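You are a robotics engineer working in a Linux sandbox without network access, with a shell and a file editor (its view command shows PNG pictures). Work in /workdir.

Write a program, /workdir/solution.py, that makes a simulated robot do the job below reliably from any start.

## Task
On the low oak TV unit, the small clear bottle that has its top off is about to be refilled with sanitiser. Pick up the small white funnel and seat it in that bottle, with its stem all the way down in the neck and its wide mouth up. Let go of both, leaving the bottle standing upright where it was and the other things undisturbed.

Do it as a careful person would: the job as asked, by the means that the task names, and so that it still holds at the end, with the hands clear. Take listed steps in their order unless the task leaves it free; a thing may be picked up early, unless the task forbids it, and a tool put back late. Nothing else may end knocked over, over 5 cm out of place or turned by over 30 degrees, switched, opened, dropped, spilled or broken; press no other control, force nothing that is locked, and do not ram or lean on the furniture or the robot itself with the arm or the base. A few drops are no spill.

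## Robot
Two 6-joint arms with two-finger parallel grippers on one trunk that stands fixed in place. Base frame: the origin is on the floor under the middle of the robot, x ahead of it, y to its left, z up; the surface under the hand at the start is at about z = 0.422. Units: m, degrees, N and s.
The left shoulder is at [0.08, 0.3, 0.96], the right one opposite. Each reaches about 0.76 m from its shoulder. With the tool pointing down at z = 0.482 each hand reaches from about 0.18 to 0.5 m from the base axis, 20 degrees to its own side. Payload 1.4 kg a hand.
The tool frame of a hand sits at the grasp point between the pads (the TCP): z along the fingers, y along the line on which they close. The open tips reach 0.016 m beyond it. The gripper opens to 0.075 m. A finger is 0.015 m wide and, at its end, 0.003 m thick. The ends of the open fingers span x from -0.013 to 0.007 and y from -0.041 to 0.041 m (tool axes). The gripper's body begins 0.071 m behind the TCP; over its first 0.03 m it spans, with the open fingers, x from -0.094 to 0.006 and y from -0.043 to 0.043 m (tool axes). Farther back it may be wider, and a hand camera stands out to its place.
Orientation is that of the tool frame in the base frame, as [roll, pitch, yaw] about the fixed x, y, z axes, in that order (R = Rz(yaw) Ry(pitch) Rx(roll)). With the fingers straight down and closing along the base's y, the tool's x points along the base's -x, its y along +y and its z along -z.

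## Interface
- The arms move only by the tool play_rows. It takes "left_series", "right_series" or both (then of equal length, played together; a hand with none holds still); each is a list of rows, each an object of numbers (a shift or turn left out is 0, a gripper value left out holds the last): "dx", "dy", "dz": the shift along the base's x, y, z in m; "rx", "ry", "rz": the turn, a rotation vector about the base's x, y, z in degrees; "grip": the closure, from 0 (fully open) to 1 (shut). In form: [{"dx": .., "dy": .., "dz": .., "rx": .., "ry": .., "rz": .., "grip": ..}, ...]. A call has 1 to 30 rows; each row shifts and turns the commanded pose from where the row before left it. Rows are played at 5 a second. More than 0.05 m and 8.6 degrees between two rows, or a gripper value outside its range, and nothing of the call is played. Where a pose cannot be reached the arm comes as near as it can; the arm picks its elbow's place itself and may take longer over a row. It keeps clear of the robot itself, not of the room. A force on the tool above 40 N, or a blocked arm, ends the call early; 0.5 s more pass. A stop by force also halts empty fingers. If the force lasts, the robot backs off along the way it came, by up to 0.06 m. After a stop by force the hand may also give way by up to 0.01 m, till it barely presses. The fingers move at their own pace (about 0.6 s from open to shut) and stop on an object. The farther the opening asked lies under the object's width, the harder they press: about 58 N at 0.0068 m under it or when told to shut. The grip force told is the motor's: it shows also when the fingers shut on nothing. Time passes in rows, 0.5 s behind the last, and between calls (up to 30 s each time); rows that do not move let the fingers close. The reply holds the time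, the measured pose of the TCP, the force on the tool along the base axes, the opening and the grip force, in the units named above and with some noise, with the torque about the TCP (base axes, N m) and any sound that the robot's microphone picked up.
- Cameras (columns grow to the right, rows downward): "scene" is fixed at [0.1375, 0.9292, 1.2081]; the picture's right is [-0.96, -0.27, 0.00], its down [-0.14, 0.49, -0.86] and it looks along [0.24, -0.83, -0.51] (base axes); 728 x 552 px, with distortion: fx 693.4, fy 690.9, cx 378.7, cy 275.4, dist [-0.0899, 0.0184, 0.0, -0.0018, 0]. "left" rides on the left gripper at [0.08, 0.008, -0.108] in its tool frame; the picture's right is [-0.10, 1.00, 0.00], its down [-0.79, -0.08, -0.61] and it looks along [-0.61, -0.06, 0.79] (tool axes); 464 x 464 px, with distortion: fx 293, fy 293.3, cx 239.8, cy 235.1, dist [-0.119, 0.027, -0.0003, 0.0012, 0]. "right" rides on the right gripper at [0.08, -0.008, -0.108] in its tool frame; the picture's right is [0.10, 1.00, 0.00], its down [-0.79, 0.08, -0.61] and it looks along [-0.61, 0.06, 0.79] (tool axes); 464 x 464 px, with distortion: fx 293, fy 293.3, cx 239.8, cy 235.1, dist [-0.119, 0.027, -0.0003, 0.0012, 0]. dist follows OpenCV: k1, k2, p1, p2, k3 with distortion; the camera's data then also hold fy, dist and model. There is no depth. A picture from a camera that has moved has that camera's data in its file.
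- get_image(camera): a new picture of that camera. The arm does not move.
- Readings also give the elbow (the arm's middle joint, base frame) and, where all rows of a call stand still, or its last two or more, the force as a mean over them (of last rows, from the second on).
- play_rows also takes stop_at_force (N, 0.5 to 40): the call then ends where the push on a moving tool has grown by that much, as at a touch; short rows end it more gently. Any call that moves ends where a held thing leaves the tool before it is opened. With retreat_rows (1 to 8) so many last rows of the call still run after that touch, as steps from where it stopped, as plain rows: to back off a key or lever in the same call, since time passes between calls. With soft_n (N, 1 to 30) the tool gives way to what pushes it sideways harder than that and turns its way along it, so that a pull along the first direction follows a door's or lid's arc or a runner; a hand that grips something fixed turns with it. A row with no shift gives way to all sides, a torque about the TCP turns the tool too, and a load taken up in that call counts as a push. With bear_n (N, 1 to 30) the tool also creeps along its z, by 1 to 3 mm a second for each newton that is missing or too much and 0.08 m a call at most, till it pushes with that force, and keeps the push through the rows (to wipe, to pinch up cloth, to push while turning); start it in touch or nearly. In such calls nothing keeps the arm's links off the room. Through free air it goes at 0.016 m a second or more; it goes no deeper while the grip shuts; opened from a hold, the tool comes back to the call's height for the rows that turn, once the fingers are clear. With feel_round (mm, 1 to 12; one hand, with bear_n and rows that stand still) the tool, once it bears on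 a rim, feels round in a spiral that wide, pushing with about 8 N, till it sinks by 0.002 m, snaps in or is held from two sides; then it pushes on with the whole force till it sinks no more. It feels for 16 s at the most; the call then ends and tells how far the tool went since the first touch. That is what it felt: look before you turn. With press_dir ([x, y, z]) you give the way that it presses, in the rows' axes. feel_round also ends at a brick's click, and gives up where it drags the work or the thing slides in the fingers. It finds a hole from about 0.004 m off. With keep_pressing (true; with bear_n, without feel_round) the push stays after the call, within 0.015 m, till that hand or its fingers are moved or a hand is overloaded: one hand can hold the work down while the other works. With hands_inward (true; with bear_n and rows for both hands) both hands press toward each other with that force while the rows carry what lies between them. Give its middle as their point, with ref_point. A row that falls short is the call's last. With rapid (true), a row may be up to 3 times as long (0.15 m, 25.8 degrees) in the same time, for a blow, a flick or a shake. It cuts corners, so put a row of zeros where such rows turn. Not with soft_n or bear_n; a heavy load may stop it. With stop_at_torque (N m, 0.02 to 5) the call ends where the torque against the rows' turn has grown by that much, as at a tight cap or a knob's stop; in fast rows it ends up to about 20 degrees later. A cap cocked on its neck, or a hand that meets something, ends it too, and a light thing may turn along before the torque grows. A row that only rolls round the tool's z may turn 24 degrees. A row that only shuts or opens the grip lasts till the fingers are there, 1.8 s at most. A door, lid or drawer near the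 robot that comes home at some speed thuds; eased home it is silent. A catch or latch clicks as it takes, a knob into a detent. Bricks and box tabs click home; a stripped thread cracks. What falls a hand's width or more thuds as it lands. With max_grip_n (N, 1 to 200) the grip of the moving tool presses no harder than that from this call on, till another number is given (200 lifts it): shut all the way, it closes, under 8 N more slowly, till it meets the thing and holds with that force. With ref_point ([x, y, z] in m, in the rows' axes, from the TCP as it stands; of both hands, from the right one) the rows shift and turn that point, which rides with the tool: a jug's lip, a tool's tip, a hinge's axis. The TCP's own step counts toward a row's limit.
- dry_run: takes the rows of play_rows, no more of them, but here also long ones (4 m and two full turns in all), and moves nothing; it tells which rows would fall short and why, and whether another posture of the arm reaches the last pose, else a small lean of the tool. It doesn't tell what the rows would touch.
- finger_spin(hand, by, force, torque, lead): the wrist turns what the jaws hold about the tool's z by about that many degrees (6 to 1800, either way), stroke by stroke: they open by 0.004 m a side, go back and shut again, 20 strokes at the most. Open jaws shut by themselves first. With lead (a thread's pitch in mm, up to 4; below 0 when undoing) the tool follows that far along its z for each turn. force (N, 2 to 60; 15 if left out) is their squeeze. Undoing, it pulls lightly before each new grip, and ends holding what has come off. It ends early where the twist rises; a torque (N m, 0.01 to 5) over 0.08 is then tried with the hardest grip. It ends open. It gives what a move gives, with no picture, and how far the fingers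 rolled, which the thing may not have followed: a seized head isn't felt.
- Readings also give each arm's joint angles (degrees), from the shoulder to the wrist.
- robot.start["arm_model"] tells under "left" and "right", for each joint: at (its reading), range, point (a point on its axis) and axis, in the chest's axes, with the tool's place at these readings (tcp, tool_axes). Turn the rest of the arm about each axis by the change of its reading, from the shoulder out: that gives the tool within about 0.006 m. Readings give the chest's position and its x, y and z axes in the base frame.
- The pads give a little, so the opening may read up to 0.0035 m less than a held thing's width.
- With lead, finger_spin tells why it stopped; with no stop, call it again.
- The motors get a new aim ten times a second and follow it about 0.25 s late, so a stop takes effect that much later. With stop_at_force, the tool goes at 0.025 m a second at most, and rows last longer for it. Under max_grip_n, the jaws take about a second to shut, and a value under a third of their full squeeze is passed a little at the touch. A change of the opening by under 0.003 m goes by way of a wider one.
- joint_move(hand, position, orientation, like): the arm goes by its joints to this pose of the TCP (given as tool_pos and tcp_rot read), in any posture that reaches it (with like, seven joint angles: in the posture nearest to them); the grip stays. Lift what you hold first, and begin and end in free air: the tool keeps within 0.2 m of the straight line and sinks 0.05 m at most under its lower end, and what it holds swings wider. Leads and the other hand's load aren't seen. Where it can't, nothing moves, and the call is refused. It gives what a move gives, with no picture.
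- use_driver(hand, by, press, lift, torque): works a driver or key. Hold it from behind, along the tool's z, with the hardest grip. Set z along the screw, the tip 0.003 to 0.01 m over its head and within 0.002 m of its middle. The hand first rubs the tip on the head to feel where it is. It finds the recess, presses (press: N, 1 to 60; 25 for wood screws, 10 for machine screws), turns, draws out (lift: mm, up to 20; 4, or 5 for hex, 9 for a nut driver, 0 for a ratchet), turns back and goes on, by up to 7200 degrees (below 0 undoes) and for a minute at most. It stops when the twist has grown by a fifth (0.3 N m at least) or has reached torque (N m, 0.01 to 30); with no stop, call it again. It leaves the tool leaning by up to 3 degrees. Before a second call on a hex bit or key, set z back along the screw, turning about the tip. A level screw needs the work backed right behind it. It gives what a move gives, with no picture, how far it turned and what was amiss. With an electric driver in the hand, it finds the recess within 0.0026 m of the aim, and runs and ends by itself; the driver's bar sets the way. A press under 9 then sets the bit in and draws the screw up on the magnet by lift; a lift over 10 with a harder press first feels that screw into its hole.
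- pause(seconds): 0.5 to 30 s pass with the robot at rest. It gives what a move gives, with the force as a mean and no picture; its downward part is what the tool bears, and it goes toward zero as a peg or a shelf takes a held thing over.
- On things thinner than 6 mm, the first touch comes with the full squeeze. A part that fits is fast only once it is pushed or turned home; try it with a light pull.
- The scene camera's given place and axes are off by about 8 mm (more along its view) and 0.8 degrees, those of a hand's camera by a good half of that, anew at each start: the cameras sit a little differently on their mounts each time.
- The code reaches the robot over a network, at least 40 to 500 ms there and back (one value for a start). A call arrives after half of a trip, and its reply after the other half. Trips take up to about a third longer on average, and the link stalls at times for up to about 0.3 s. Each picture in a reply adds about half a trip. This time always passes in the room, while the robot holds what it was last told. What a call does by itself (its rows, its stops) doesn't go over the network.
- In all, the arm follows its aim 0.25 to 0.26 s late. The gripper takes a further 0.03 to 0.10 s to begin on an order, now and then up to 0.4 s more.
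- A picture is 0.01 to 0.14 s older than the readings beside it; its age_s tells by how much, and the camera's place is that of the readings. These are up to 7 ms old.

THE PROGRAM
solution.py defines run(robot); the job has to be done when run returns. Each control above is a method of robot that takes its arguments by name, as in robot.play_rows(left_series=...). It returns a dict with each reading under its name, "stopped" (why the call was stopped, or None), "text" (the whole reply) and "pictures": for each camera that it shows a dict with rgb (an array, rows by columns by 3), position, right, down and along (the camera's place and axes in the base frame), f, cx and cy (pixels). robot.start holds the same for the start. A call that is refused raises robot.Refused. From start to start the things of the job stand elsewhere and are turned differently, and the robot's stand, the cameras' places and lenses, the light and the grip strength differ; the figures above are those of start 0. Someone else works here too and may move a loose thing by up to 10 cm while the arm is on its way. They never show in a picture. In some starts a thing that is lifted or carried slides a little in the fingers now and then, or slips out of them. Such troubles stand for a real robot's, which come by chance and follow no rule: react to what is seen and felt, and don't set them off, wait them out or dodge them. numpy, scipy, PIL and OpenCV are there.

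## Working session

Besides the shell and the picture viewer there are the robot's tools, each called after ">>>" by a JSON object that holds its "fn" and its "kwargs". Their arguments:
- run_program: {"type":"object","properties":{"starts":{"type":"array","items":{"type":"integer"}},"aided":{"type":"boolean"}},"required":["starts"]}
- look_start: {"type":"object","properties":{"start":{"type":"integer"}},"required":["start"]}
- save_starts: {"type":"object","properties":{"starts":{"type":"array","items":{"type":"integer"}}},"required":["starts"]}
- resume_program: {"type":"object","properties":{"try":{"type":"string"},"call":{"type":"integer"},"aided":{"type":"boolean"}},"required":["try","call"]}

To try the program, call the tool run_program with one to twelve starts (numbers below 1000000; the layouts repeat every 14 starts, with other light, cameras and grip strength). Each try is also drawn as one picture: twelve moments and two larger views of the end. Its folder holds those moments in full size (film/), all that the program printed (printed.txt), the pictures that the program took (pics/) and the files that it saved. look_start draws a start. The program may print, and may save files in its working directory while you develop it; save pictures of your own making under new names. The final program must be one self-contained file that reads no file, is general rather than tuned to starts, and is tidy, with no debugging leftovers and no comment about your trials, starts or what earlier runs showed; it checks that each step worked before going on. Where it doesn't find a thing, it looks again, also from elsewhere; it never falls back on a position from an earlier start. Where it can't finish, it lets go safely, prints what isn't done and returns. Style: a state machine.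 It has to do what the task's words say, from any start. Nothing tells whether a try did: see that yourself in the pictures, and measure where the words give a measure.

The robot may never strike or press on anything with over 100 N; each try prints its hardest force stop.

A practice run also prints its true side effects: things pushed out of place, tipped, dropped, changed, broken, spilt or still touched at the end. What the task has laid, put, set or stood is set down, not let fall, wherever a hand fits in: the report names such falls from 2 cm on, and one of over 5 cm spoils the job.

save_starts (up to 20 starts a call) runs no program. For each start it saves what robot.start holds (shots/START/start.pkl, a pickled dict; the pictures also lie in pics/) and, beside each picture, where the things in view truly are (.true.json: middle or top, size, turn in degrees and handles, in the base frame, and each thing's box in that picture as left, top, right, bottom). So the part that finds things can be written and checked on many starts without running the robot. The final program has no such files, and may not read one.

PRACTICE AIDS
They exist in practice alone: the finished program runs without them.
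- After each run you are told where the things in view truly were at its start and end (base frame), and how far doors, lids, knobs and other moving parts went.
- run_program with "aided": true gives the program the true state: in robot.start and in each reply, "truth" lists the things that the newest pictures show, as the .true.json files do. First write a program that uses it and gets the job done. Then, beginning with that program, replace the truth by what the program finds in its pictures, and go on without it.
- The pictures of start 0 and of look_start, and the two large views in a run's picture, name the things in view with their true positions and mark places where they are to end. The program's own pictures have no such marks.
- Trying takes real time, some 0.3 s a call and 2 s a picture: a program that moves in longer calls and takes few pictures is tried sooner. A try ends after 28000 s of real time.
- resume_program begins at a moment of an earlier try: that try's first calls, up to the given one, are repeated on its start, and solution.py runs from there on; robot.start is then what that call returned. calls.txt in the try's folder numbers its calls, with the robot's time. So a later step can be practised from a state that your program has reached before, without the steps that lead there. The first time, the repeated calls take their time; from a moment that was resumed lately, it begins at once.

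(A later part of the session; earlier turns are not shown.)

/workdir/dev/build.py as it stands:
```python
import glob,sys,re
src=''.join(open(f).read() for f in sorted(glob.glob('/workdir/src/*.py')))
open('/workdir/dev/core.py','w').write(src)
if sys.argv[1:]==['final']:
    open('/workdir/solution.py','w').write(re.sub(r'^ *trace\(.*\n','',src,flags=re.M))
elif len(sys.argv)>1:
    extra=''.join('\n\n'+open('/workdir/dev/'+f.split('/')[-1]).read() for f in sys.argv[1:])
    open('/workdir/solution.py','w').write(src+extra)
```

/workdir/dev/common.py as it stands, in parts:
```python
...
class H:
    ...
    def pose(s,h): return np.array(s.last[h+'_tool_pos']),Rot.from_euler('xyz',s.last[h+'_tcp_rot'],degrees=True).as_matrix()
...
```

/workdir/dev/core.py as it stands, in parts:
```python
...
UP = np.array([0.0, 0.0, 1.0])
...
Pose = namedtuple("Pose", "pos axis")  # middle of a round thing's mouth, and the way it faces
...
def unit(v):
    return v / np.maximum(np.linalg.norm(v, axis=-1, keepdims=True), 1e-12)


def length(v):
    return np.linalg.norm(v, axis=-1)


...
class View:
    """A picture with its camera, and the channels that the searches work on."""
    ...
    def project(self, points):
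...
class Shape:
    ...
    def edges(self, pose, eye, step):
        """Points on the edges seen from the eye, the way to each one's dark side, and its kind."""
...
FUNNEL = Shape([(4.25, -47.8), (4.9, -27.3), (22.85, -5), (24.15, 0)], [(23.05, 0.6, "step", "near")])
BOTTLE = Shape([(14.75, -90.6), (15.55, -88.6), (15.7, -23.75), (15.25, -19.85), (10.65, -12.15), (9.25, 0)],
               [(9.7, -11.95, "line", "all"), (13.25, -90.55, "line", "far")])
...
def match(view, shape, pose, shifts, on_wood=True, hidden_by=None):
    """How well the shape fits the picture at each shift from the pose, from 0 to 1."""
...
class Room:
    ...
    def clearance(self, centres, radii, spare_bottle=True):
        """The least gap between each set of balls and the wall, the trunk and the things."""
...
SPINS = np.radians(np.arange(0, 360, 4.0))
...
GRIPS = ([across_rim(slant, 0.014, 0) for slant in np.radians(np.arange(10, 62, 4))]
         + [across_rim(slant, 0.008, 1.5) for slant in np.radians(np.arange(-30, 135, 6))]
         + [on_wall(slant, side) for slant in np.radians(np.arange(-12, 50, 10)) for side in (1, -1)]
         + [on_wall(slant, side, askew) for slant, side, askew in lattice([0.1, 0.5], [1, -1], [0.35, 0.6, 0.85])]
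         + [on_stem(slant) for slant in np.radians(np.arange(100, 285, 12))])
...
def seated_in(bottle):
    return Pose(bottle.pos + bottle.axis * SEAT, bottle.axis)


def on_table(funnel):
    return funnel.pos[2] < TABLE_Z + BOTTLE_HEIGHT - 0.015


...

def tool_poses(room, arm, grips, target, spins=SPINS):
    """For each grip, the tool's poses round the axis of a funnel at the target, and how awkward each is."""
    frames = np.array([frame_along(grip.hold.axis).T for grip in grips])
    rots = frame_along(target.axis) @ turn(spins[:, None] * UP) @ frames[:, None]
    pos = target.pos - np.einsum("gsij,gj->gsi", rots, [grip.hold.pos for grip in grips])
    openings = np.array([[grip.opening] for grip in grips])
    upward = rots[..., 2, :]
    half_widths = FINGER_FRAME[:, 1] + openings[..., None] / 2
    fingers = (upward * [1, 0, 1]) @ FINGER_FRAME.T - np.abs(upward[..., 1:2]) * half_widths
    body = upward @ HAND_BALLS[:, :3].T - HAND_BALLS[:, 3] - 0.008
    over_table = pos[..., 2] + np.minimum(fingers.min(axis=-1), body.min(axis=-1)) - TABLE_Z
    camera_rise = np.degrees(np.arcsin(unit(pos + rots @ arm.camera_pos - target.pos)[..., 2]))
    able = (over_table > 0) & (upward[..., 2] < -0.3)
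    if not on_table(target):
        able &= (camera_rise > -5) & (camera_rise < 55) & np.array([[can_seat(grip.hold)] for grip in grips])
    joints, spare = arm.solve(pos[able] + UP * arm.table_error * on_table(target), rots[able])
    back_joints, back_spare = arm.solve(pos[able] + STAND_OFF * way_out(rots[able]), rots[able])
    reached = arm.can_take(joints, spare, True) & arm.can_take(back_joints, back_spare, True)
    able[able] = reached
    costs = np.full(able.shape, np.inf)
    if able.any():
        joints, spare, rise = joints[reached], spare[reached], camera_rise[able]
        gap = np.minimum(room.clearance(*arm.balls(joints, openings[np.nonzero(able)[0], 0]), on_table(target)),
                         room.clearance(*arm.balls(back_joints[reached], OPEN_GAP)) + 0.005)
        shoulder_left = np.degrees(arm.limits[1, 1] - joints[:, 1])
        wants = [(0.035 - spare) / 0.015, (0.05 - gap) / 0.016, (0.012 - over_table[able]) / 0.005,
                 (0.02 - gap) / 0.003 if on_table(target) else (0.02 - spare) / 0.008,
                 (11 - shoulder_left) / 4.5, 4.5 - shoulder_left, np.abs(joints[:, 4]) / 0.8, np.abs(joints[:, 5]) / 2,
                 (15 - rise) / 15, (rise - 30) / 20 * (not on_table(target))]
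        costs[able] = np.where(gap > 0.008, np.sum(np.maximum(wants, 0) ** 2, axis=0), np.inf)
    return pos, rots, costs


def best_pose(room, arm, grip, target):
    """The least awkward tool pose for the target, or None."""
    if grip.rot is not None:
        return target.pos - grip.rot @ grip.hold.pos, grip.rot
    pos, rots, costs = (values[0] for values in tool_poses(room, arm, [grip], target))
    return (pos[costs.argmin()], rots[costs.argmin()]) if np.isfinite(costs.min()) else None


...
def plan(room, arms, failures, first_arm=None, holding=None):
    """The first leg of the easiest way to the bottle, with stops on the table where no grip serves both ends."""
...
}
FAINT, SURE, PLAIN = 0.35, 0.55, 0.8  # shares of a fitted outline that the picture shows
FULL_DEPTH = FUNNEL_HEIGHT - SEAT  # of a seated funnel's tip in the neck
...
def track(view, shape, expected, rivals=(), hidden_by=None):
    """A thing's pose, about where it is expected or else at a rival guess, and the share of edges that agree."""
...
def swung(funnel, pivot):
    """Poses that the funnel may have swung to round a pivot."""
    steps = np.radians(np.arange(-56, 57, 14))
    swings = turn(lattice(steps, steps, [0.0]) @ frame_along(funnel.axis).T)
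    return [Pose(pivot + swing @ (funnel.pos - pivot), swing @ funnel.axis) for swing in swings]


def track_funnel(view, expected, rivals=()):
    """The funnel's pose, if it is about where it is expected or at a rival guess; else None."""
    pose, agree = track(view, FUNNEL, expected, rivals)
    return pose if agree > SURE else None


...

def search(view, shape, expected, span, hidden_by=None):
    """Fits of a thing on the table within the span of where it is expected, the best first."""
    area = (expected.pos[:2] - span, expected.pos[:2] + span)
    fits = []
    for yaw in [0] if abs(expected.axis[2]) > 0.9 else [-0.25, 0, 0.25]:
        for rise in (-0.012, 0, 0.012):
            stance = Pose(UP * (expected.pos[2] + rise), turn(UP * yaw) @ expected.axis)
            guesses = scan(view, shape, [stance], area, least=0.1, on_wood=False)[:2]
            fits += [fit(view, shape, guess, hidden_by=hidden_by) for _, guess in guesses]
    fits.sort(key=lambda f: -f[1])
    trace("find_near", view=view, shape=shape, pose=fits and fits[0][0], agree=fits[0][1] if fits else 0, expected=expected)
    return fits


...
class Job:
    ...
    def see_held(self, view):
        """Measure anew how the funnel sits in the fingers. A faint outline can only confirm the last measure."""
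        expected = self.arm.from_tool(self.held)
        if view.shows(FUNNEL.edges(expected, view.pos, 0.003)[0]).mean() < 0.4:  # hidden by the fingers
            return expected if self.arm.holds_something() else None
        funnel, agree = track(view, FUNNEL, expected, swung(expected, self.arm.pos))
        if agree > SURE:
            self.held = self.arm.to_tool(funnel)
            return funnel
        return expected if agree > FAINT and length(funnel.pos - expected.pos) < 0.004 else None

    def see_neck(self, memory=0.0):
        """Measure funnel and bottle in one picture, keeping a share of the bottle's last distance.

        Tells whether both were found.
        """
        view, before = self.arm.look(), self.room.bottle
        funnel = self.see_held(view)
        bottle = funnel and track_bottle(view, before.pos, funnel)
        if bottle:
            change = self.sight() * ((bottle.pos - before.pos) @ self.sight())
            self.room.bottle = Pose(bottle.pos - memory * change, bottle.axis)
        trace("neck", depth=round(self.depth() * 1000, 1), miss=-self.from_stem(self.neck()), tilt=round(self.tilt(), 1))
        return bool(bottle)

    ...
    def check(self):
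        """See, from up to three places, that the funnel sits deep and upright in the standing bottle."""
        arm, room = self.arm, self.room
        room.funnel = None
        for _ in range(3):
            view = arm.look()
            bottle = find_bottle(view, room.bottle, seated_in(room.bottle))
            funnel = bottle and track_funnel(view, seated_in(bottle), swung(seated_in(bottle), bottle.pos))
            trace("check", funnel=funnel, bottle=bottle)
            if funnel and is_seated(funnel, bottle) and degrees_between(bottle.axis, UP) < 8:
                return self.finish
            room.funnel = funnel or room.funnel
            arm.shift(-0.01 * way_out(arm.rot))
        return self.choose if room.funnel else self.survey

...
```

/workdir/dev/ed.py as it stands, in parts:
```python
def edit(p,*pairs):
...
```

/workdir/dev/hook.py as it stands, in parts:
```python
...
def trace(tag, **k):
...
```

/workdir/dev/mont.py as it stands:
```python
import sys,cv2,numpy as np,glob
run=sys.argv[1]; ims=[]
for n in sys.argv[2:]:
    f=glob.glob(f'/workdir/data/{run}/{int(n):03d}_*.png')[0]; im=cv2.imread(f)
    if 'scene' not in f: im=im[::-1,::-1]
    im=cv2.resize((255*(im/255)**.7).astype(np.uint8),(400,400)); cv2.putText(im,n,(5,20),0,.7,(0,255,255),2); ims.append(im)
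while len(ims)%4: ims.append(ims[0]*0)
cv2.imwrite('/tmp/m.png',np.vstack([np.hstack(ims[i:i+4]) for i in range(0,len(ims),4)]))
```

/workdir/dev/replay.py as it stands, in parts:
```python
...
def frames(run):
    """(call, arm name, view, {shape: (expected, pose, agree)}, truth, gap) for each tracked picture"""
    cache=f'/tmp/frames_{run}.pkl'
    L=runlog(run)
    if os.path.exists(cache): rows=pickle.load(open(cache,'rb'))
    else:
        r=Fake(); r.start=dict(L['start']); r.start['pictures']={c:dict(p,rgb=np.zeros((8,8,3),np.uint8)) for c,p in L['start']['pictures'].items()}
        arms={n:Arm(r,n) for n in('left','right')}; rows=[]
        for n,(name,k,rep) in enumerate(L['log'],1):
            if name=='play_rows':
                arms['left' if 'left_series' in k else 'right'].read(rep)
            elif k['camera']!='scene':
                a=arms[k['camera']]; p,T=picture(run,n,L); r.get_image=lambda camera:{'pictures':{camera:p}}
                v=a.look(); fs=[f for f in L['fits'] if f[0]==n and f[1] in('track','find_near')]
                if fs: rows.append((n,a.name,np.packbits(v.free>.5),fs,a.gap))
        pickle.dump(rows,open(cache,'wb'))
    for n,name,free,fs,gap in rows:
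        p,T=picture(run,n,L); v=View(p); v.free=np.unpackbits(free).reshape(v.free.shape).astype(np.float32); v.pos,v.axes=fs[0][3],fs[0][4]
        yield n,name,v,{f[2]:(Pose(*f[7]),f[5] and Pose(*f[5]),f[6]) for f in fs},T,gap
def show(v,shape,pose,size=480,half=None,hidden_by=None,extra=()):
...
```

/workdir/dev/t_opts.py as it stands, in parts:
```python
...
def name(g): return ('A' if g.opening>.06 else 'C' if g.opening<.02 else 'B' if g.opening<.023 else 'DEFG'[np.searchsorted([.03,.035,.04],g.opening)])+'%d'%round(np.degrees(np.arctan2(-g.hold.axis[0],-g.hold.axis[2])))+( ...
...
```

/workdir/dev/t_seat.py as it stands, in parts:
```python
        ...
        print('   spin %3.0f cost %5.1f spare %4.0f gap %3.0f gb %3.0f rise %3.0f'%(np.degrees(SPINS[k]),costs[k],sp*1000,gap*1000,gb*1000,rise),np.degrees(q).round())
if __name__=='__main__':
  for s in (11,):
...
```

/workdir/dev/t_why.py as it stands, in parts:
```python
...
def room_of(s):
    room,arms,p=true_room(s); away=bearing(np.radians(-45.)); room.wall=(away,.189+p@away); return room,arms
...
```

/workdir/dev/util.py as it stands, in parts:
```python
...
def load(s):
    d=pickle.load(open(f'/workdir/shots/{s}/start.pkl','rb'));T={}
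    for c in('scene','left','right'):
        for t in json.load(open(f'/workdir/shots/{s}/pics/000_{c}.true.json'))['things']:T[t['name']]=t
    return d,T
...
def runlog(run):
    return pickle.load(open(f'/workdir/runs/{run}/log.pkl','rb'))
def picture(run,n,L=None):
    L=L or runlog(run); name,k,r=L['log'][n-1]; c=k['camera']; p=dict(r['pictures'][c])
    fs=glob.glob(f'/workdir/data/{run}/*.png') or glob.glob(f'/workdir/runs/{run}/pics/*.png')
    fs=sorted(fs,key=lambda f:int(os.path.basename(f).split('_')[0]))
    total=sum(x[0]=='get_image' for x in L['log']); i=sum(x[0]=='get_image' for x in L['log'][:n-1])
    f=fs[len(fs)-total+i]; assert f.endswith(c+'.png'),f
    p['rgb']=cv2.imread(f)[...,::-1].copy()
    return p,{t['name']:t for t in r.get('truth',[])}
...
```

```bash
cd /workdir/dev; cat util.py; cat > t_show.py <<'E'
from replay import *
def views_of(run,calls):
    L=runlog(run)
    for n in calls:
        fs=[f for f in L['fits'] if f[0]==n and f[1] in('track','find_near')]
        p,T=picture(run,n,L); v=View(p); v.pos,v.axes=fs[0][3],fs[0][4]
        v.free=np.unpackbits(fs[0][8])[:v.free.size].reshape(v.free.shape).astype(np.float32)
        yield n,v,{f[2]:(Pose(*f[7]),f[5] and Pose(*f[5]),f[6]) for f in fs},T
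if __name__=='__main__':
    run=sys.argv[1]; a=[];b=[]
    for n,v,fs,T in views_of(run,map(int,sys.argv[2:])):
        k='B' if 'B' in fs else 'F'; sh=BOTTLE if k=='B' else FUNNEL
        v2=v; im=show(v,sh,fs[k][1],400,hidden_by=fs['F'][1] if k=='B' and 'F' in fs else None)
        f=v.free; v.free=f*0; P=sh.edges(fs[k][1],v.pos,.0012)[0]; uv=v.project(P); c=(uv.min(0)+uv.max(0))/2; half=np.abs(uv-c).max()*1.2; kk=-200/half
        raw=cv2.warpAffine(v.rgb.astype(np.uint8)[...,::-1].copy(),np.array([[kk,0,200-kk*c[0]],[0,kk,200-kk*c[1]]]),(400,400),flags=cv2.INTER_CUBIC)
        cv2.putText(im,'%d %.2f'%(n,fs[k][2]),(5,20),0,.6,(0,255,255),2); a.append(im); b.append((255*(raw/255)**.7).astype(np.uint8))
    cv2.imwrite('/tmp/m.png',np.vstack([np.hstack(a),np.hstack(b)]))
E
python3 t_show.py 048_start134 151 161 163 175
```

```text
import sys,pickle,json,time;sys.path.insert(0,'/workdir/dev')
from core import *
from mont import mont
np.set_printoptions(precision=1,suppress=True,linewidth=220)
FN,BN='small funnel','small white-topped spray bottle'
def load(s):
    d=pickle.load(open(f'/workdir/shots/{s}/start.pkl','rb'));T={}
    for c in('scene','left','right'):
        for t in json.load(open(f'/workdir/shots/{s}/pics/000_{c}.true.json'))['things']:T[t['name']]=t
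    return d,T
def draw(view,items,size=450,half=None,flip=False,gamma=.7):
    UV=[]
    for shape,pose in items:
        P,N,K=shape.edges(pose,view.pos,.0025);UV.append((view.project(P),K))
    a=np.vstack([u for u,k in UV]);c=(a.min(0)+a.max(0))/2
    half=half or np.abs(a-c).max()*1.25;k=size/2/half*(-1 if flip else 1)
    M=np.array([[k,0,size/2-k*c[0]],[0,k,size/2-k*c[1]]])
    im=cv2.warpAffine((255*(view.rgb/255)**gamma).astype(np.uint8)[...,::-1].copy(),M,(size,size),flags=cv2.INTER_CUBIC)
    for uv,K in UV:
        for u,kk in zip((uv-c)*k+size/2,K): cv2.circle(im,tuple(int(x*16) for x in u),16,(0,255,0) if kk=='outline' else (0,0,255),-1,cv2.LINE_AA,4)
    return im
import glob,os
def runlog(run):
    return pickle.load(open(f'/workdir/runs/{run}/log.pkl','rb'))
def picture(run,n,L=None):
    L=L or runlog(run); name,k,r=L['log'][n-1]; c=k['camera']; p=dict(r['pictures'][c])
    fs=glob.glob(f'/workdir/data/{run}/*.png') or glob.glob(f'/workdir/runs/{run}/pics/*.png')
    fs=sorted(fs,key=lambda f:int(os.path.basename(f).split('_')[0]))
    total=sum(x[0]=='get_image' for x in L['log']); i=sum(x[0]=='get_image' for x in L['log'][:n-1])
    f=fs[len(fs)-total+i]; assert f.endswith(c+'.png'),f
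    p['rgb']=cv2.imread(f)[...,::-1].copy()
    return p,{t['name']:t for t in r.get('truth',[])}
def fitview(run,n,L=None):
    L=L or runlog(run); p,T=picture(run,n,L); v=View(p); fs=[f for f in L['fits'] if f[0]==n]
    if fs: v.pos,v.axes=fs[-1][3],fs[-1][4]
    return v,{f[2]:Pose(*f[5]) for f in fs if f[5]},T
def crop(v,point,k=4,size=480,gamma=.8,flip=True):
    c=v.project(point); k=-k if flip else k
    M=np.array([[k,0,size/2-k*c[0]],[0,k,size/2-k*c[1]]])
    return cv2.warpAffine((255*(v.rgb/255)**gamma).astype(np.uint8)[...,::-1].copy(),M,(size,size),flags=cv2.INTER_CUBIC)Traceback (most recent call last):
  File "/workdir/dev/t_show.py", line 1, in <module>
    from replay import *
  File "/workdir/dev/replay.py", line 1, in <module>
    from util import *
  File "/workdir/dev/util.py", line 3, in <module>
    from mont import mont
  File "/workdir/dev/mont.py", line 4, in <module>
    f=glob.glob(f'/workdir/data/{run}/{int(n):03d}_*.png')[0]; im=cv2.imread(f)
      ~~~~~~~~~~~~~~~~~~~~~~~~~~~~~~~~~~~~~~~~~~~~~~~~~~~~^^^
IndexError: list index out of range
```

View /tmp/m.png

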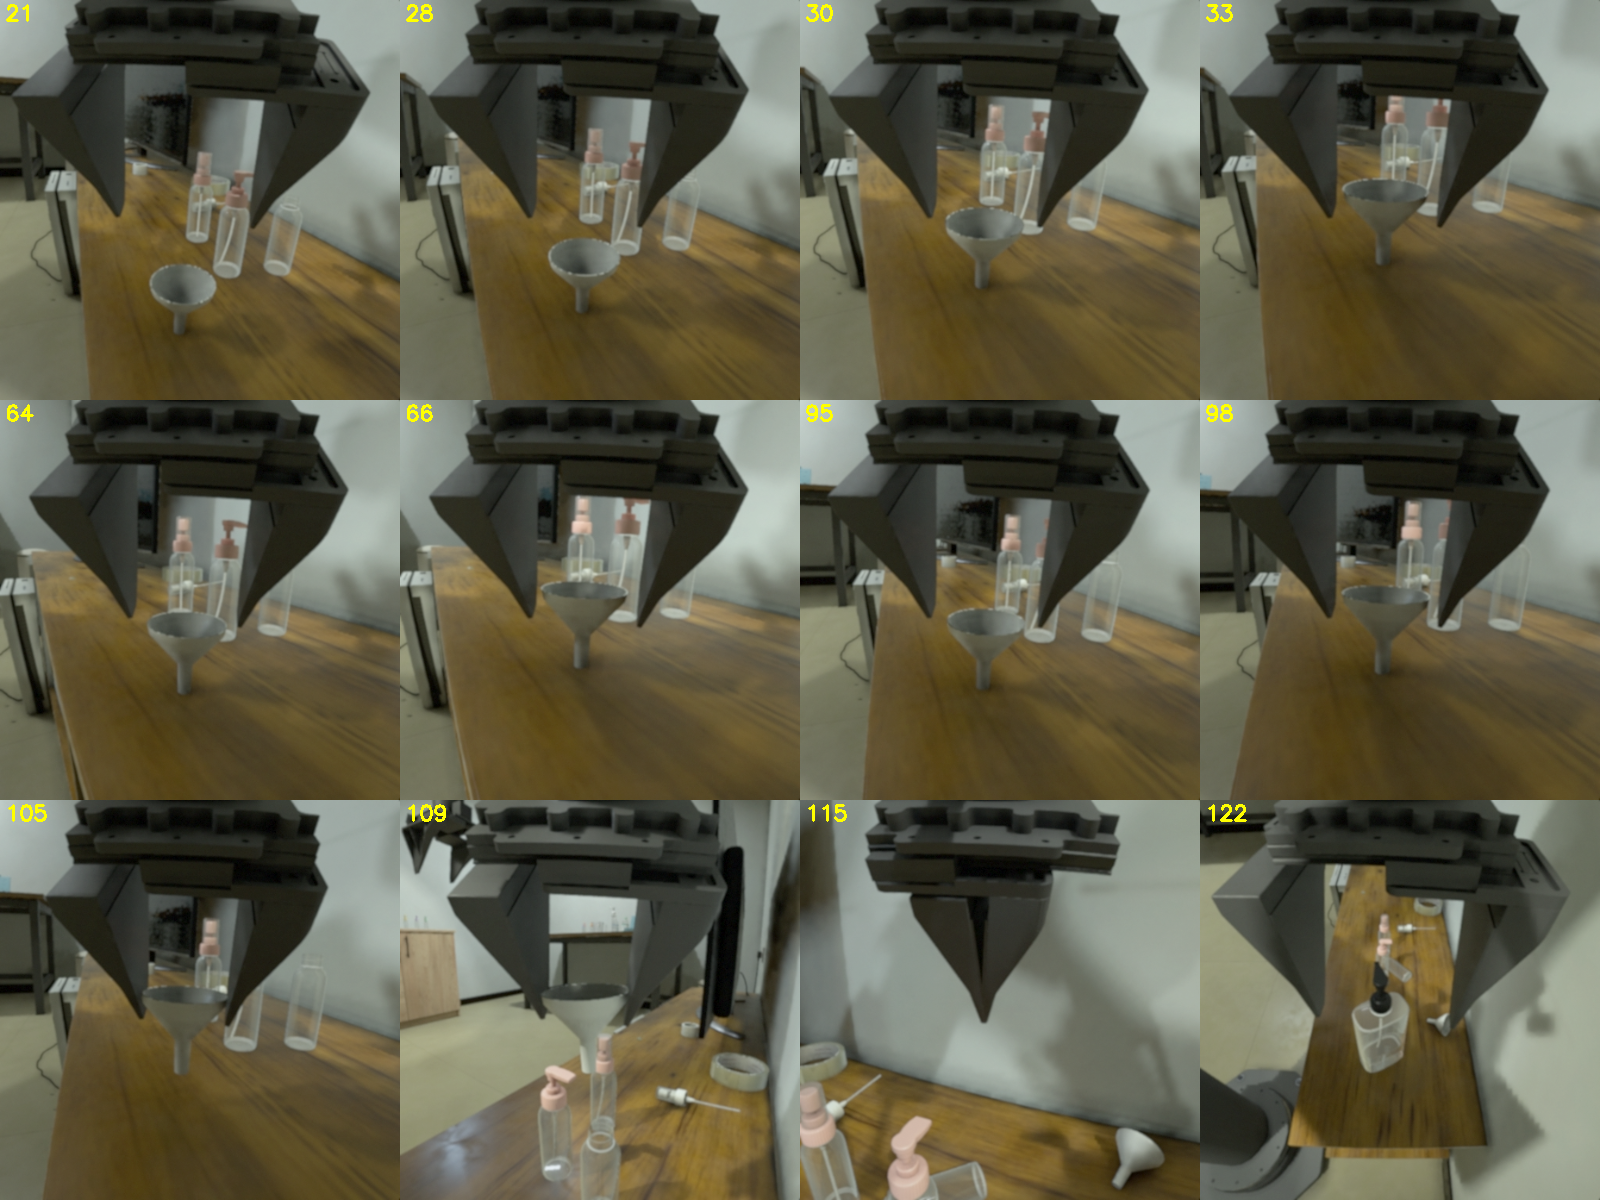

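```bash
cd /workdir/dev; mv mont.py pics.py; cat > mont.py <<'E'
import cv2,numpy as np
def mont(ims,path='/tmp/m.png',cols=4):
    ims=list(ims)
    while len(ims)%cols: ims.append(ims[0]*0)
    cv2.imwrite(path,np.vstack([np.hstack(ims[i:i+cols]) for i in range(0,len(ims),cols)]))
E
python3 t_show.py 048_start134 151 161 163 175
```

```text
(no output)
```

View /tmp/m.png

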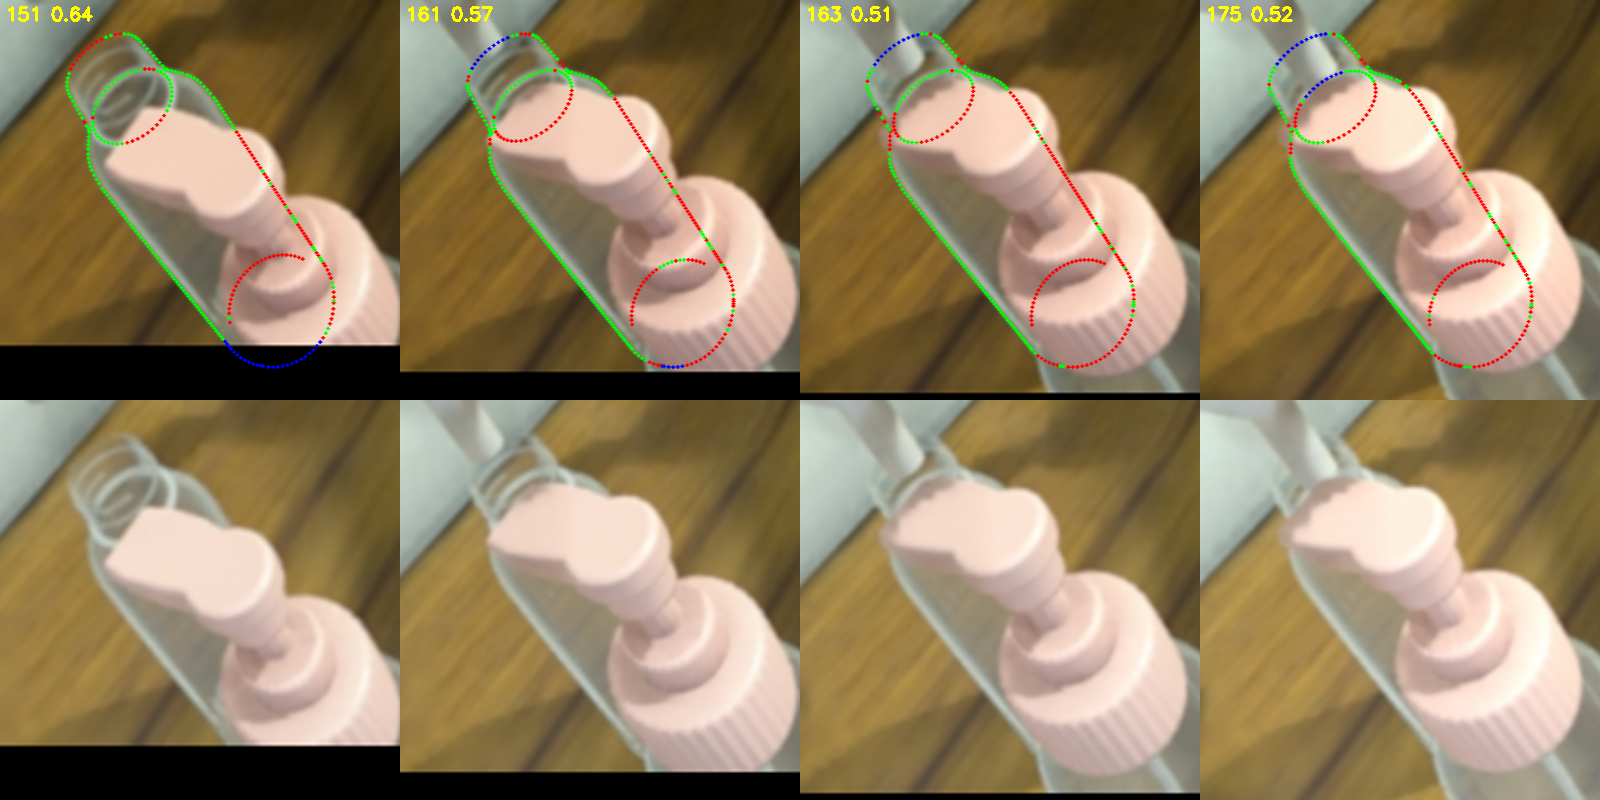

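```bash
cd /workdir/dev; cat > t_raw.py <<'E'
from replay import *
from mont import mont
def raw(run,n):
    f=glob.glob(f'/workdir/data/{run}/{n:03d}_*.png')[0]; p=json.load(open(f[:-3]+'json')); p['rgb']=cv2.imread(f)[...,::-1].copy(); return View(p)
if __name__=='__main__':
    ims=[]
    for n in (28,30,33,64,66,95,98,105):
        v=raw('046_start134',n); e=Pose(np.array([.415,-.012,.475+.02*(n==105)]),UP)
        fs=search(v,FUNNEL,e,.03); pose,a=fs[0]; pose,a=track(v,FUNNEL,pose); print(n,(pose.pos*1000).round(1),np.degrees(pose.axis[:2]),round(a,2))
        ims.append(show(v,FUNNEL,pose,400))
    mont(ims)
E
python3 t_raw.py
```

```text
28 [419.   -5.7 478.3] [-1.8 -2.1] 0.84
30 [418.8  -6.2 477.2] [-2.4 -2.5] 0.82
33 [418.7  -6.5 476.9] [-3.2 -2.7] 0.56
64 [419.2  -6.2 478. ] [-2.7 -2.5] 0.7
66 [418.2  -6.5 477.5] [-1.4 -2.1] 0.53
95 [417.5  -6.9 478.1] [-2.9 -2.7] 0.64
98 [416.8  -7.6 478.2] [-2.6 -2.4] 0.61
105 [420.   -4.8 497.7] [-2.3 -1.9] 0.61
```

View /tmp/m.png

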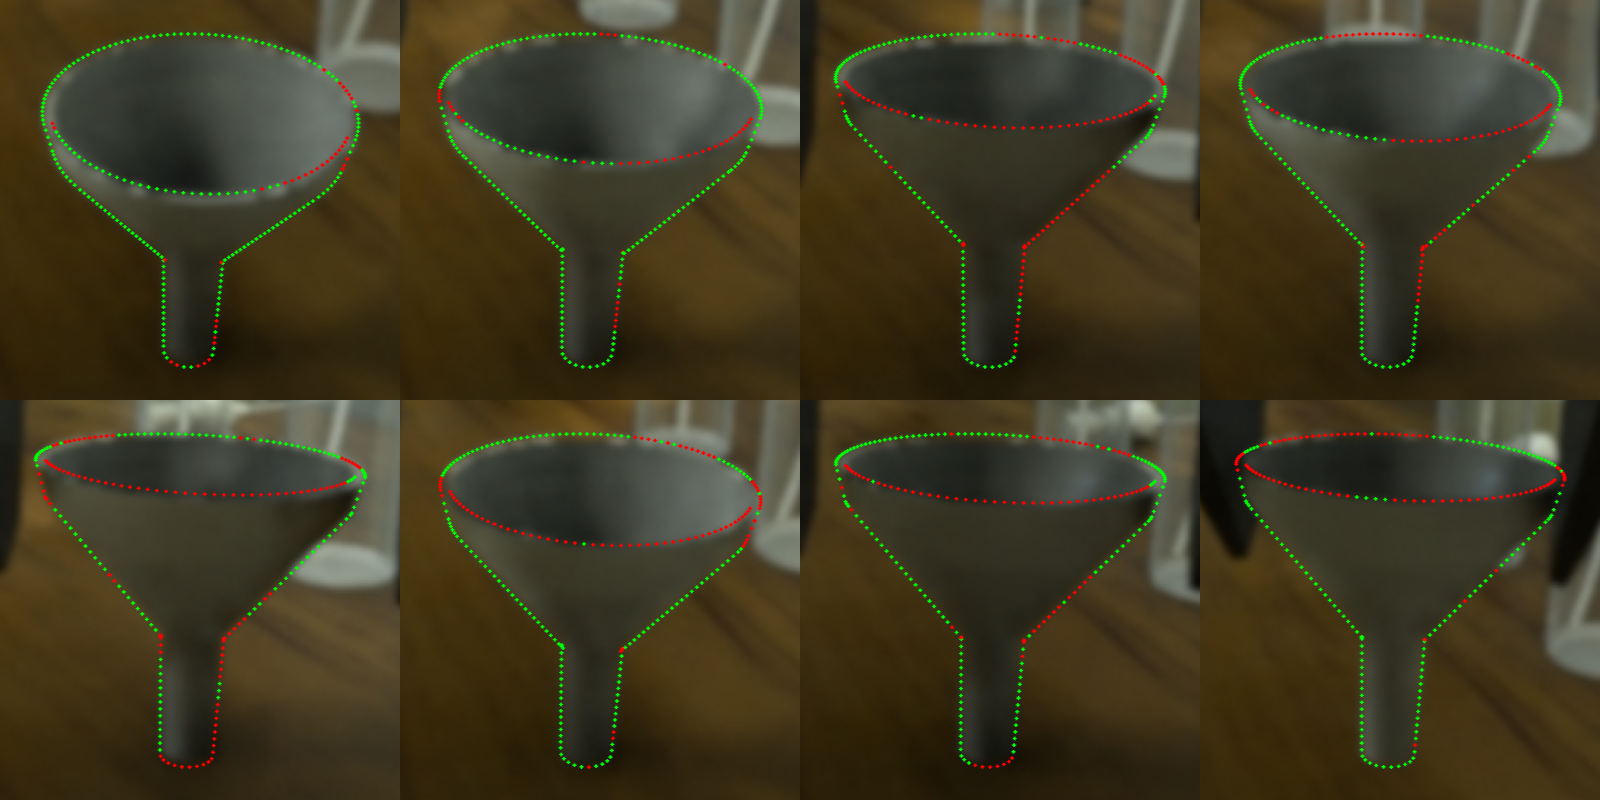

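```bash
cd /workdir; python3 - <<'E'
import glob,re,numpy as np
rows=[]
for f in sorted(glob.glob('runs/0[2-4]*/trace.txt')):
    state=''; prev={}
    for l in open(f):
        if l.startswith('=='): state=l.split()[1]
        m=re.match(r'  #(\d+) (track|find_near) (F|B) ([\d.]+) \[([^\]]*)\].* d\[([^\]]*)\](.*)',l)
        if not m: continue
        k,a=m[3],float(m[4]); pos=np.array(m[5].split(),float); d=np.array(m[6].split(),float)
        t=re.search(r'T%s\[([^\]]*)\] t(\d+)'%k,m[7]); T=np.array(t[1].split(','),float) if t else None
        if m[2]=='track' and .25<a<=.6:
            off=None
            if T is not None and k in prev: off=(pos[:2]-T[:2])-prev[k]
            rows.append((k,a,f.split('/')[1],m[1],state,round(np.linalg.norm(d),1),None if off is None else round(np.linalg.norm(off),1),t and t[2]))
        if T is not None and a>.6: prev[k]=pos[:2]-T[:2]
for k in 'FB':
    print(k,' | '.join('%.2f %s#%s %s d%s e%s t%s'%r[1:] for r in sorted(rows) if r[0]==k and r[1]<=.55).replace('_start','/'))
E
```

```text
F 0.26 026/65#19 reach d11.6 e69.7 t67 | 0.47 039/114#121 grip d7.3 e1.5 t60 | 0.51 022/24#66 carry d2.2 e25.9 t66 | 0.53 024/25#107 grip d22.1 e8.0 t66 | 0.54 021/36#26 reach d0.7 e0.6 t0 | 0.54 031/101#62 grip d36.7 e26.3 t67 | 0.55 024/27#179 set_down d0.5 e5.0 t67
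B 0.32 036/81#143 enter d6.3 e4.2 t3 | 0.50 048/134#223 enter d0.7 e1.3 t1 | 0.51 048/134#163 enter d2.3 e1.5 t0 | 0.51 048/134#258 insert d3.2 e3.3 t0 | 0.52 048/134#175 enter d3.3 e3.1 t1 | 0.52 048/134#203 enter d1.1 e0.4 t0 | 0.53 048/134#274 enter d4.3 e2.9 t3 | 0.53 048/134#296 insert d2.3 e1.1 t1 | 0.54 048/134#187 enter d1.1 e1.6 t0 | 0.55 048/134#221 enter d1.2 e1.7 t0
```

```bash
cd /workdir/dev; cat t_slips.py; python3 t_slips.py 2>&1 | cut -c1-200 | tail -40
```

```text
import glob,re,collections,sys
rows=[]
for f in sorted(glob.glob('/workdir/runs/0[1-9]*_start*/trace.txt')):
    run=f.split('/')[3]
    if int(run[:3])<15: continue
    T=open(f).read().split('\n'); plan=None
    for i,l in enumerate(T):
        m=re.match(r"  plan \('(.)\w+', '(.)', '\[(.*?)\]', '\[(.*?)\]', (-?\d+)",l)
        if m: plan=m
        if l.startswith('  shut gap') and plan:
            gap=float(l.split()[-1])*1000; kind=plan.group(2); sl=int(plan.group(5))
            if kind=='A':
                p=[float(x) for x in plan.group(3).split()]; kind+="'" if p[2]>6 else ''
            seq=[];slip=False
            for x in T[i+1:]:
                if 'left the tool' in x: slip=True; seq.append('SLIP')
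                if x.startswith('=='):
                    w=x.split(); g=re.search(r'gap ([\d.]+)',x).group(1)
                    if w[1] in('survey','check','finish'): seq.append(w[1]); break
                    seq.append(w[1][:4]+g)
            rows.append((kind,sl,gap,slip,run,seq))
C=collections.defaultdict(lambda:[0,0])
for k,sl,gap,slip,run,seq in rows:
    key=(k,(sl+5)//30*30 if k[0]=='A' else 0); C[key][0]+=1; C[key][1]+=slip
for k in sorted(C): print(k,C[k])
for k,sl,gap,slip,run,seq in rows:
    if slip or k in 'DEFG' or (k[0]=='A' and sl<10): print(run,k,sl,'%.1f'%gap,' '.join(seq[:7]))
('A', 30) [64, 0]
("A'", -30) [8, 1]
("A'", 30) [7, 0]
("A'", 90) [8, 0]
('B', 0) [36, 1]
('C', 0) [3, 0]
('D', 0) [6, 0]
('E', 0) [6, 1]
('F', 0) [2, 1]
('G', 0) [2, 1]
('T', 0) [8, 0]
020_start16 B 18 4.4 carr4.4 SLIP reth0.2 reco0.2 survey
023_start32 F 6 0.8 reth0.8 reco0.8 survey
023_start32 G -174 16.1 SLIP reth8.0 reco8.0 survey
023_start32 E 6 2.6 choo2.6 carr2.6 set_2.6 survey
024_start25 F 6 13.0 SLIP reth0.5 reco0.5 survey
024_start25 G -151 0.1 reth0.1 reco0.1 survey
024_start25 A' -24 46.1 carr46.1 set_46.1 survey
024_start25 A' -24 46.7 carr46.7 set_46.7 survey
024_start25 A' -30 46.5 carr46.5 set_46.5 survey
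024_start25 D 6 5.1 carr5.1 set_5.0 survey
024_start27 E 6 8.5 choo4.9 carr4.9 set_4.9 survey
024_start27 A' -30 46.8 carr46.8 set_46.8 survey
024_start27 A' -30 46.5 carr46.5 set_46.5 survey
024_start27 D 29 5.1 carr5.0 set_5.0 survey
026_start65 D 29 5.0 carr4.8 set_4.8 survey
027_start72 E 6 5.1 choo5.1 carr5.1 set_5.1 survey
027_start75 D 29 5.0 carr5.0 set_4.9 survey
036_start80 E 6 5.5 choo5.5 carr5.5 alig4.8 ente4.8 inse4.8 check
037_start1411 A' -24 46.6 SLIP reth34.3 reco34.3 choo0.3 carr0.3 reco0.3 survey
037_start1411 E 6 8.2 choo4.5 carr4.5 SLIP reth0.0 reco0.0 survey
039_start114 E 6 5.6 reth5.2 reco5.2 survey
039_start114 D 6 5.3 choo5.3 carr5.3 set_5.3 survey
040_start114 D 29 5.1 carr5.0 set_5.0 survey
041_start86 A' -24 46.8 carr46.8 set_45.5 survey
043_start86 A' -24 46.0 carr46.0 set_46.0 survey
```

```bash
cd /workdir/dev; cat > t_plans.py <<'E'
from t_why import *
import core
msgs=[]
core.trace=lambda tag,**k: msgs.append(k) if tag=='cost' else None
for s in range(14):
    room,arms=room_of(s)
    for a in arms: a.table_error=-.005
    msgs.clear(); t=time.time(); leg=core.plan(room,arms,[]); t=time.time()-t
    out=[]
    for tg in (room.funnel,leg.target):
        pos,rot=best_pose(room,leg.arm,leg.grip,tg); cam=pos+rot@leg.arm.camera_pos
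        foot=tg.pos-UP*(0 if on_table(tg) else .1); pts=cam+np.linspace(0,1,30)[:,None]*(foot-cam)
        out.append('cam %s sight %.0f'%((cam*1000).round(),1000*room.clearance(pts,0,on_table(tg))))
    print(s,leg.arm.name,name(leg.grip),(leg.target.pos*1000).round(),float(msgs[-1]['total']),*out,'%.1fs'%t)
E
python3 t_plans.py > /tmp/before.txt; python3 - <<'E'
from ed import edit
edit('f_plan.py',
('''    camera_rise = np.degrees(np.arcsin(unit(pos + rots @ arm.camera_pos - target.pos)[..., 2]))
''','''    cameras = pos + rots @ arm.camera_pos
    camera_rise = np.degrees(np.arcsin(unit(cameras - target.pos)[..., 2]))
'''),
('''                 (15 - rise) / 15, (rise - 30) / 20 * (not on_table(target))]
''','''                 (15 - rise) / 15, (rise - 30) / 20 * (not on_table(target)), *hindrances(room, cameras[able], target)]
'''),
('''def tool_poses(room, arm, grips, target, spins=SPINS):
''','''def hindrances(room, cameras, target):
    """How much other things are in each camera's way to the funnel on the table, or to the bottle's top and foot."""
    for drop in [0] if on_table(target) else [0.045, 0.1]:
        sights = np.linspace(cameras, target.pos - UP * drop, 12, axis=1)
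        yield (0.012 - room.clearance(sights, 0, on_table(target))) / 0.007


def tool_poses(room, arm, grips, target, spins=SPINS):
'''))
edit('g_job.py',
('''FAINT, SURE, PLAIN = 0.35, 0.55, 0.8''','''FAINT, SURE, PLAIN = 0.4, 0.55, 0.8'''),
(('''def track_funnel(view, expected, rivals=()):''','''def search(view'''),'''def believed(pose, agree, last=None):
    """A fitted pose, or None if the picture doesn't bear it out. A faint one counts where the thing was just seen."""
    stayed = last and length(pose.pos - last.pos) < 0.004
    return pose if agree > (FAINT if stayed else SURE) else None


def track_funnel(view, last):
    """The funnel's pose, if it is still about where it was; else None."""
    return believed(*track(view, FUNNEL, last), last)


def track_bottle(view, top, hidden_by, last=None):
    """The pose of the upright bottle with its top about there, or None. Its clear neck is easily misjudged."""
    rivals = [Pose(top + UP * rise, UP) for rise in (-0.012, -0.006, 0.006, 0.012)]
    return believed(*track(view, BOTTLE, Pose(top, UP), rivals, hidden_by), last)


'''),
('''        return expected if agree > FAINT and length(funnel.pos - expected.pos) < 0.004 else None''','''        return believed(funnel, agree, expected) and expected'''),
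('''track_bottle(view, before.pos, funnel)''','''track_bottle(view, before.pos, funnel, before)'''),
('''            funnel = bottle and track_funnel(view, seated_in(bottle), swung(seated_in(bottle), bottle.pos))''','''            funnel = bottle and believed(*track(view, FUNNEL, seated_in(bottle), swung(seated_in(bottle), bottle.pos)))'''))
E
cat ed.py; python3 build.py hook.py; grep -n -A22 "^def believed" ../src/g_job.py; python3 t_plans.py > /tmp/after.txt; paste -d'\n' /tmp/before.txt /tmp/after.txt
```

```text
def edit(p,*pairs):
    p='/workdir/src/'+p; s=open(p).read()
    for a,b in pairs:
        if isinstance(a,tuple):
            i=s.index(a[0]); j=s.index(a[1],i); s=s[:i]+b+s[j:]
        else:
            assert s.count(a)==1,(s.count(a),a); s=s.replace(a,b)
    open(p,'w').write(s)
50:def believed(pose, agree, last=None):
51-    """A fitted pose, or None if the picture doesn't bear it out. A faint one counts where the thing was just seen."""
52-    stayed = last and length(pose.pos - last.pos) < 0.004
53-    return pose if agree > (FAINT if stayed else SURE) else None
54-
55-
56-def track_funnel(view, last):
57-    """The funnel's pose, if it is still about where it was; else None."""
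58-    return believed(*track(view, FUNNEL, last), last)
59-
60-
61-def track_bottle(view, top, hidden_by, last=None):
62-    """The pose of the upright bottle with its top about there, or None. Its clear neck is easily misjudged."""
63-    rivals = [Pose(top + UP * rise, UP) for rise in (-0.012, -0.006, 0.006, 0.012)]
64-    return believed(*track(view, BOTTLE, Pose(top, UP), rivals, hidden_by), last)
65-
66-
67-def search(view, shape, expected, span, hidden_by=None):
68-    """Fits of a thing on the table within the span of where it is expected, the best first."""
69-    area = (expected.pos[:2] - span, expected.pos[:2] + span)
70-    fits = []
71-    for yaw in [0] if abs(expected.axis[2]) > 0.9 else [-0.25, 0, 0.25]:
72-        for rise in (-0.012, 0, 0.012):
0 left A30 [486. -17. 538.] 0.3 cam [423. 196. 524.] sight 100 cam [360.   0. 593.] sight 59 0.2s
0 left A30 [486. -17. 538.] 0.3 cam [423. 196. 524.] sight 100 cam [360.   0. 593.] sight 59 0.2s
1 left A42 [354. -67. 538.] 0.2 cam [363. 131. 496.] sight 84 cam [293.  54. 565.] sight 64 0.3s
1 left A42 [354. -67. 538.] 0.2 cam [363. 131. 496.] sight 84 cam [293.  54. 565.] sight 64 0.3s
2 left A38 [479.  18. 470.] 15.4 cam [416. 182. 505.] sight 90 cam [352.  62. 505.] sight 67 8.0s
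2 left A38 [479.  18. 470.] 15.4 cam [416. 182. 505.] sight 90 cam [352.  62. 505.] sight 67 8.4s
3 right A46 [435.  63. 538.] 4.9 cam [374. -23. 486.] sight 37 cam [342. -37. 555.] sight 96 0.3s
3 right A46 [435.  63. 538.] 4.9 cam [374. -23. 486.] sight 37 cam [342. -37. 555.] sight 96 0.2s
4 left A42 [453. -35. 538.] 0.4 cam [459. 225. 496.] sight 119 cam [401.  89. 565.] sight 92 0.2s
4 left A42 [453. -35. 538.] 0.4 cam [459. 225. 496.] sight 119 cam [401.  89. 565.] sight 92 0.2s
5 right A38 [541. -94. 538.] 4.0 cam [312.  18. 504.] sight 91 cam [ 525. -226.  573.] sight 41 0.2s
5 right A38 [541. -94. 538.] 4.0 cam [312.  18. 504.] sight 91 cam [ 525. -226.  573.] sight 41 0.2s
6 left A46 [ 414. -107.  538.] 1.7 cam [356. 135. 486.] sight 96 cam [446.  27. 555.] sight 57 0.2s
6 left A46 [ 414. -107.  538.] 1.7 cam [356. 135. 486.] sight 96 cam [446.  27. 555.] sight 57 0.2s
7 left A46 [499.  15. 538.] 1.4 cam [470. 224. 487.] sight 115 cam [370.  60. 556.] sight 46 0.1s
7 left A46 [499.  15. 538.] 1.4 cam [470. 224. 487.] sight 115 cam [370.  60. 556.] sight 46 0.1s
8 right A38 [557. -91. 538.] 5.1 cam [295. -59. 504.] sight 86 cam [ 524. -220.  573.] sight 44 0.2s
8 right A38 [557. -91. 538.] 5.1 cam [295. -59. 504.] sight 86 cam [ 524. -220.  573.] sight 44 0.2s
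9 left A42 [477.  87. 538.] 1.0 cam [483. 272. 496.] sight 95 cam [361. 158. 565.] sight 113 0.2s
9 left A42 [477.  87. 538.] 1.0 cam [483. 272. 496.] sight 95 cam [361. 158. 565.] sight 113 0.2s
10 left B38+ [ 452. -163.  538.] 4.1 cam [409. 114. 500.] sight 97 cam [345. -68. 569.] sight 40 0.2s
10 left B38+ [ 452. -163.  538.] 4.1 cam [409. 114. 500.] sight 97 cam [345. -68. 569.] sight 40 0.2s
11 right A46 [ 626. -129.  538.] 7.3 cam [309. -43. 486.] sight 107 cam [493. -99. 555.] sight 57 0.2s
11 right A46 [ 626. -129.  538.] 7.3 cam [309. -43. 486.] sight 107 cam [493. -99. 555.] sight 57 0.2s
12 left A30 [330. -32. 538.] 0.6 cam [425. 150. 523.] sight 84 cam [259.  72. 592.] sight 127 0.3s
12 left A30 [330. -32. 538.] 0.6 cam [425. 150. 523.] sight 84 cam [259.  72. 592.] sight 127 0.3s
13 right B28+ [639. -97. 538.] 9.6 cam [417. -78. 527.] sight 79 cam [ 552. -197.  596.] sight 55 0.1s
13 right B28+ [639. -97. 538.] 9.6 cam [417. -78. 527.] sight 79 cam [ 552. -197.  596.] sight 55 0.1s
```

```bash
cd /workdir/dev; cat > t_occ.py <<'E'
from t_why import *
import core
H=core.hindrances
for s in (5,8):
    room,arms=room_of(s); tg=seated_in(room.bottle)
    for label,h in(('off',lambda *a:[]),('on',H)):
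        core.hindrances=h
        for a in arms:
            pos,rots,costs=core.tool_poses(room,a,GRIPS,tg); tot=costs.min(1)+[g.cost for g in GRIPS]; out=[]
            for g in np.argsort(tot)[:4]:
                k=costs[g].argmin(); cam=pos[g,k]+rots[g,k]@a.camera_pos
                out.append('%s %.1f %s h%s'%(name(GRIPS[g]),tot[g],(cam*1000).round().astype(int),np.ravel(list(H(room,cam[None],tg))).round(1)))
            print(s,label,a.name,' | '.join(out))
E
python3 t_occ.py; python3 pics.py 046_start131 21 26 28 57 66 83 105 108 110 182 186 208
```

```text
5 off left B38- 6.3 [480  31 576] h[1.7 1.7] | B28- 7.2 [502  34 597] h[1.7 1.7] | B48- 7.3 [447  12 555] h[0.5 0.5] | A48' 8.9 [452  16 556] h[0.8 0.8]
5 off right A34 3.0 [ 526 -223  583] h[-4.1 -4.1] | A38 3.2 [ 525 -226  573] h[-4.1 -4.1] | A30 3.4 [ 518 -218  592] h[-4.1 -4.1] | A42 4.0 [ 525 -228  564] h[-4.1 -4.1]
5 on left B48- 7.5 [440   5 555] h[-0. -0.] | B38- 8.2 [448   9 576] h[0.4 0.4] | A48' 9.5 [445   9 556] h[0.3 0.3] | A54' 9.8 [444  10 541] h[0.3 0.3]
5 on right A34 3.0 [ 526 -223  583] h[-4.1 -4.1] | A38 3.2 [ 525 -226  573] h[-4.1 -4.1] | A30 3.4 [ 518 -218  592] h[-4.1 -4.1] | A42 4.0 [ 525 -228  564] h[-4.1 -4.1]
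8 off left B38- 7.8 [496  33 577] h[1.7 1.7] | B48- 8.3 [471  21 556] h[1.7 1.7] | A54' 9.2 [476  26 541] h[1.7 1.7] | A60' 9.2 [485  31 527] h[1.7 1.7]
8 off right A38 4.8 [ 524 -220  573] h[-4.6 -4.6] | A42 4.9 [ 532 -224  564] h[-4.6 -4.6] | A34 5.0 [ 516 -215  582] h[-4.6 -4.6] | A46 5.2 [ 532 -225  554] h[-4.6 -4.6]
8 on left A54' 10.7 [441  -9 541] h[0.5 0.5] | B38- 12.2 [542  47 577] h[0.6 0.6] | A48' 13.1 [442 -10 556] h[0.5 0.5] | B28- 14.2 [545  42 597] h[0.5 0.5]
8 on right A38 4.8 [ 524 -220  573] h[-4.6 -4.6] | A42 4.9 [ 532 -224  564] h[-4.6 -4.6] | A34 5.0 [ 516 -215  582] h[-4.6 -4.6] | A46 5.2 [ 532 -225  554] h[-4.6 -4.6]
```

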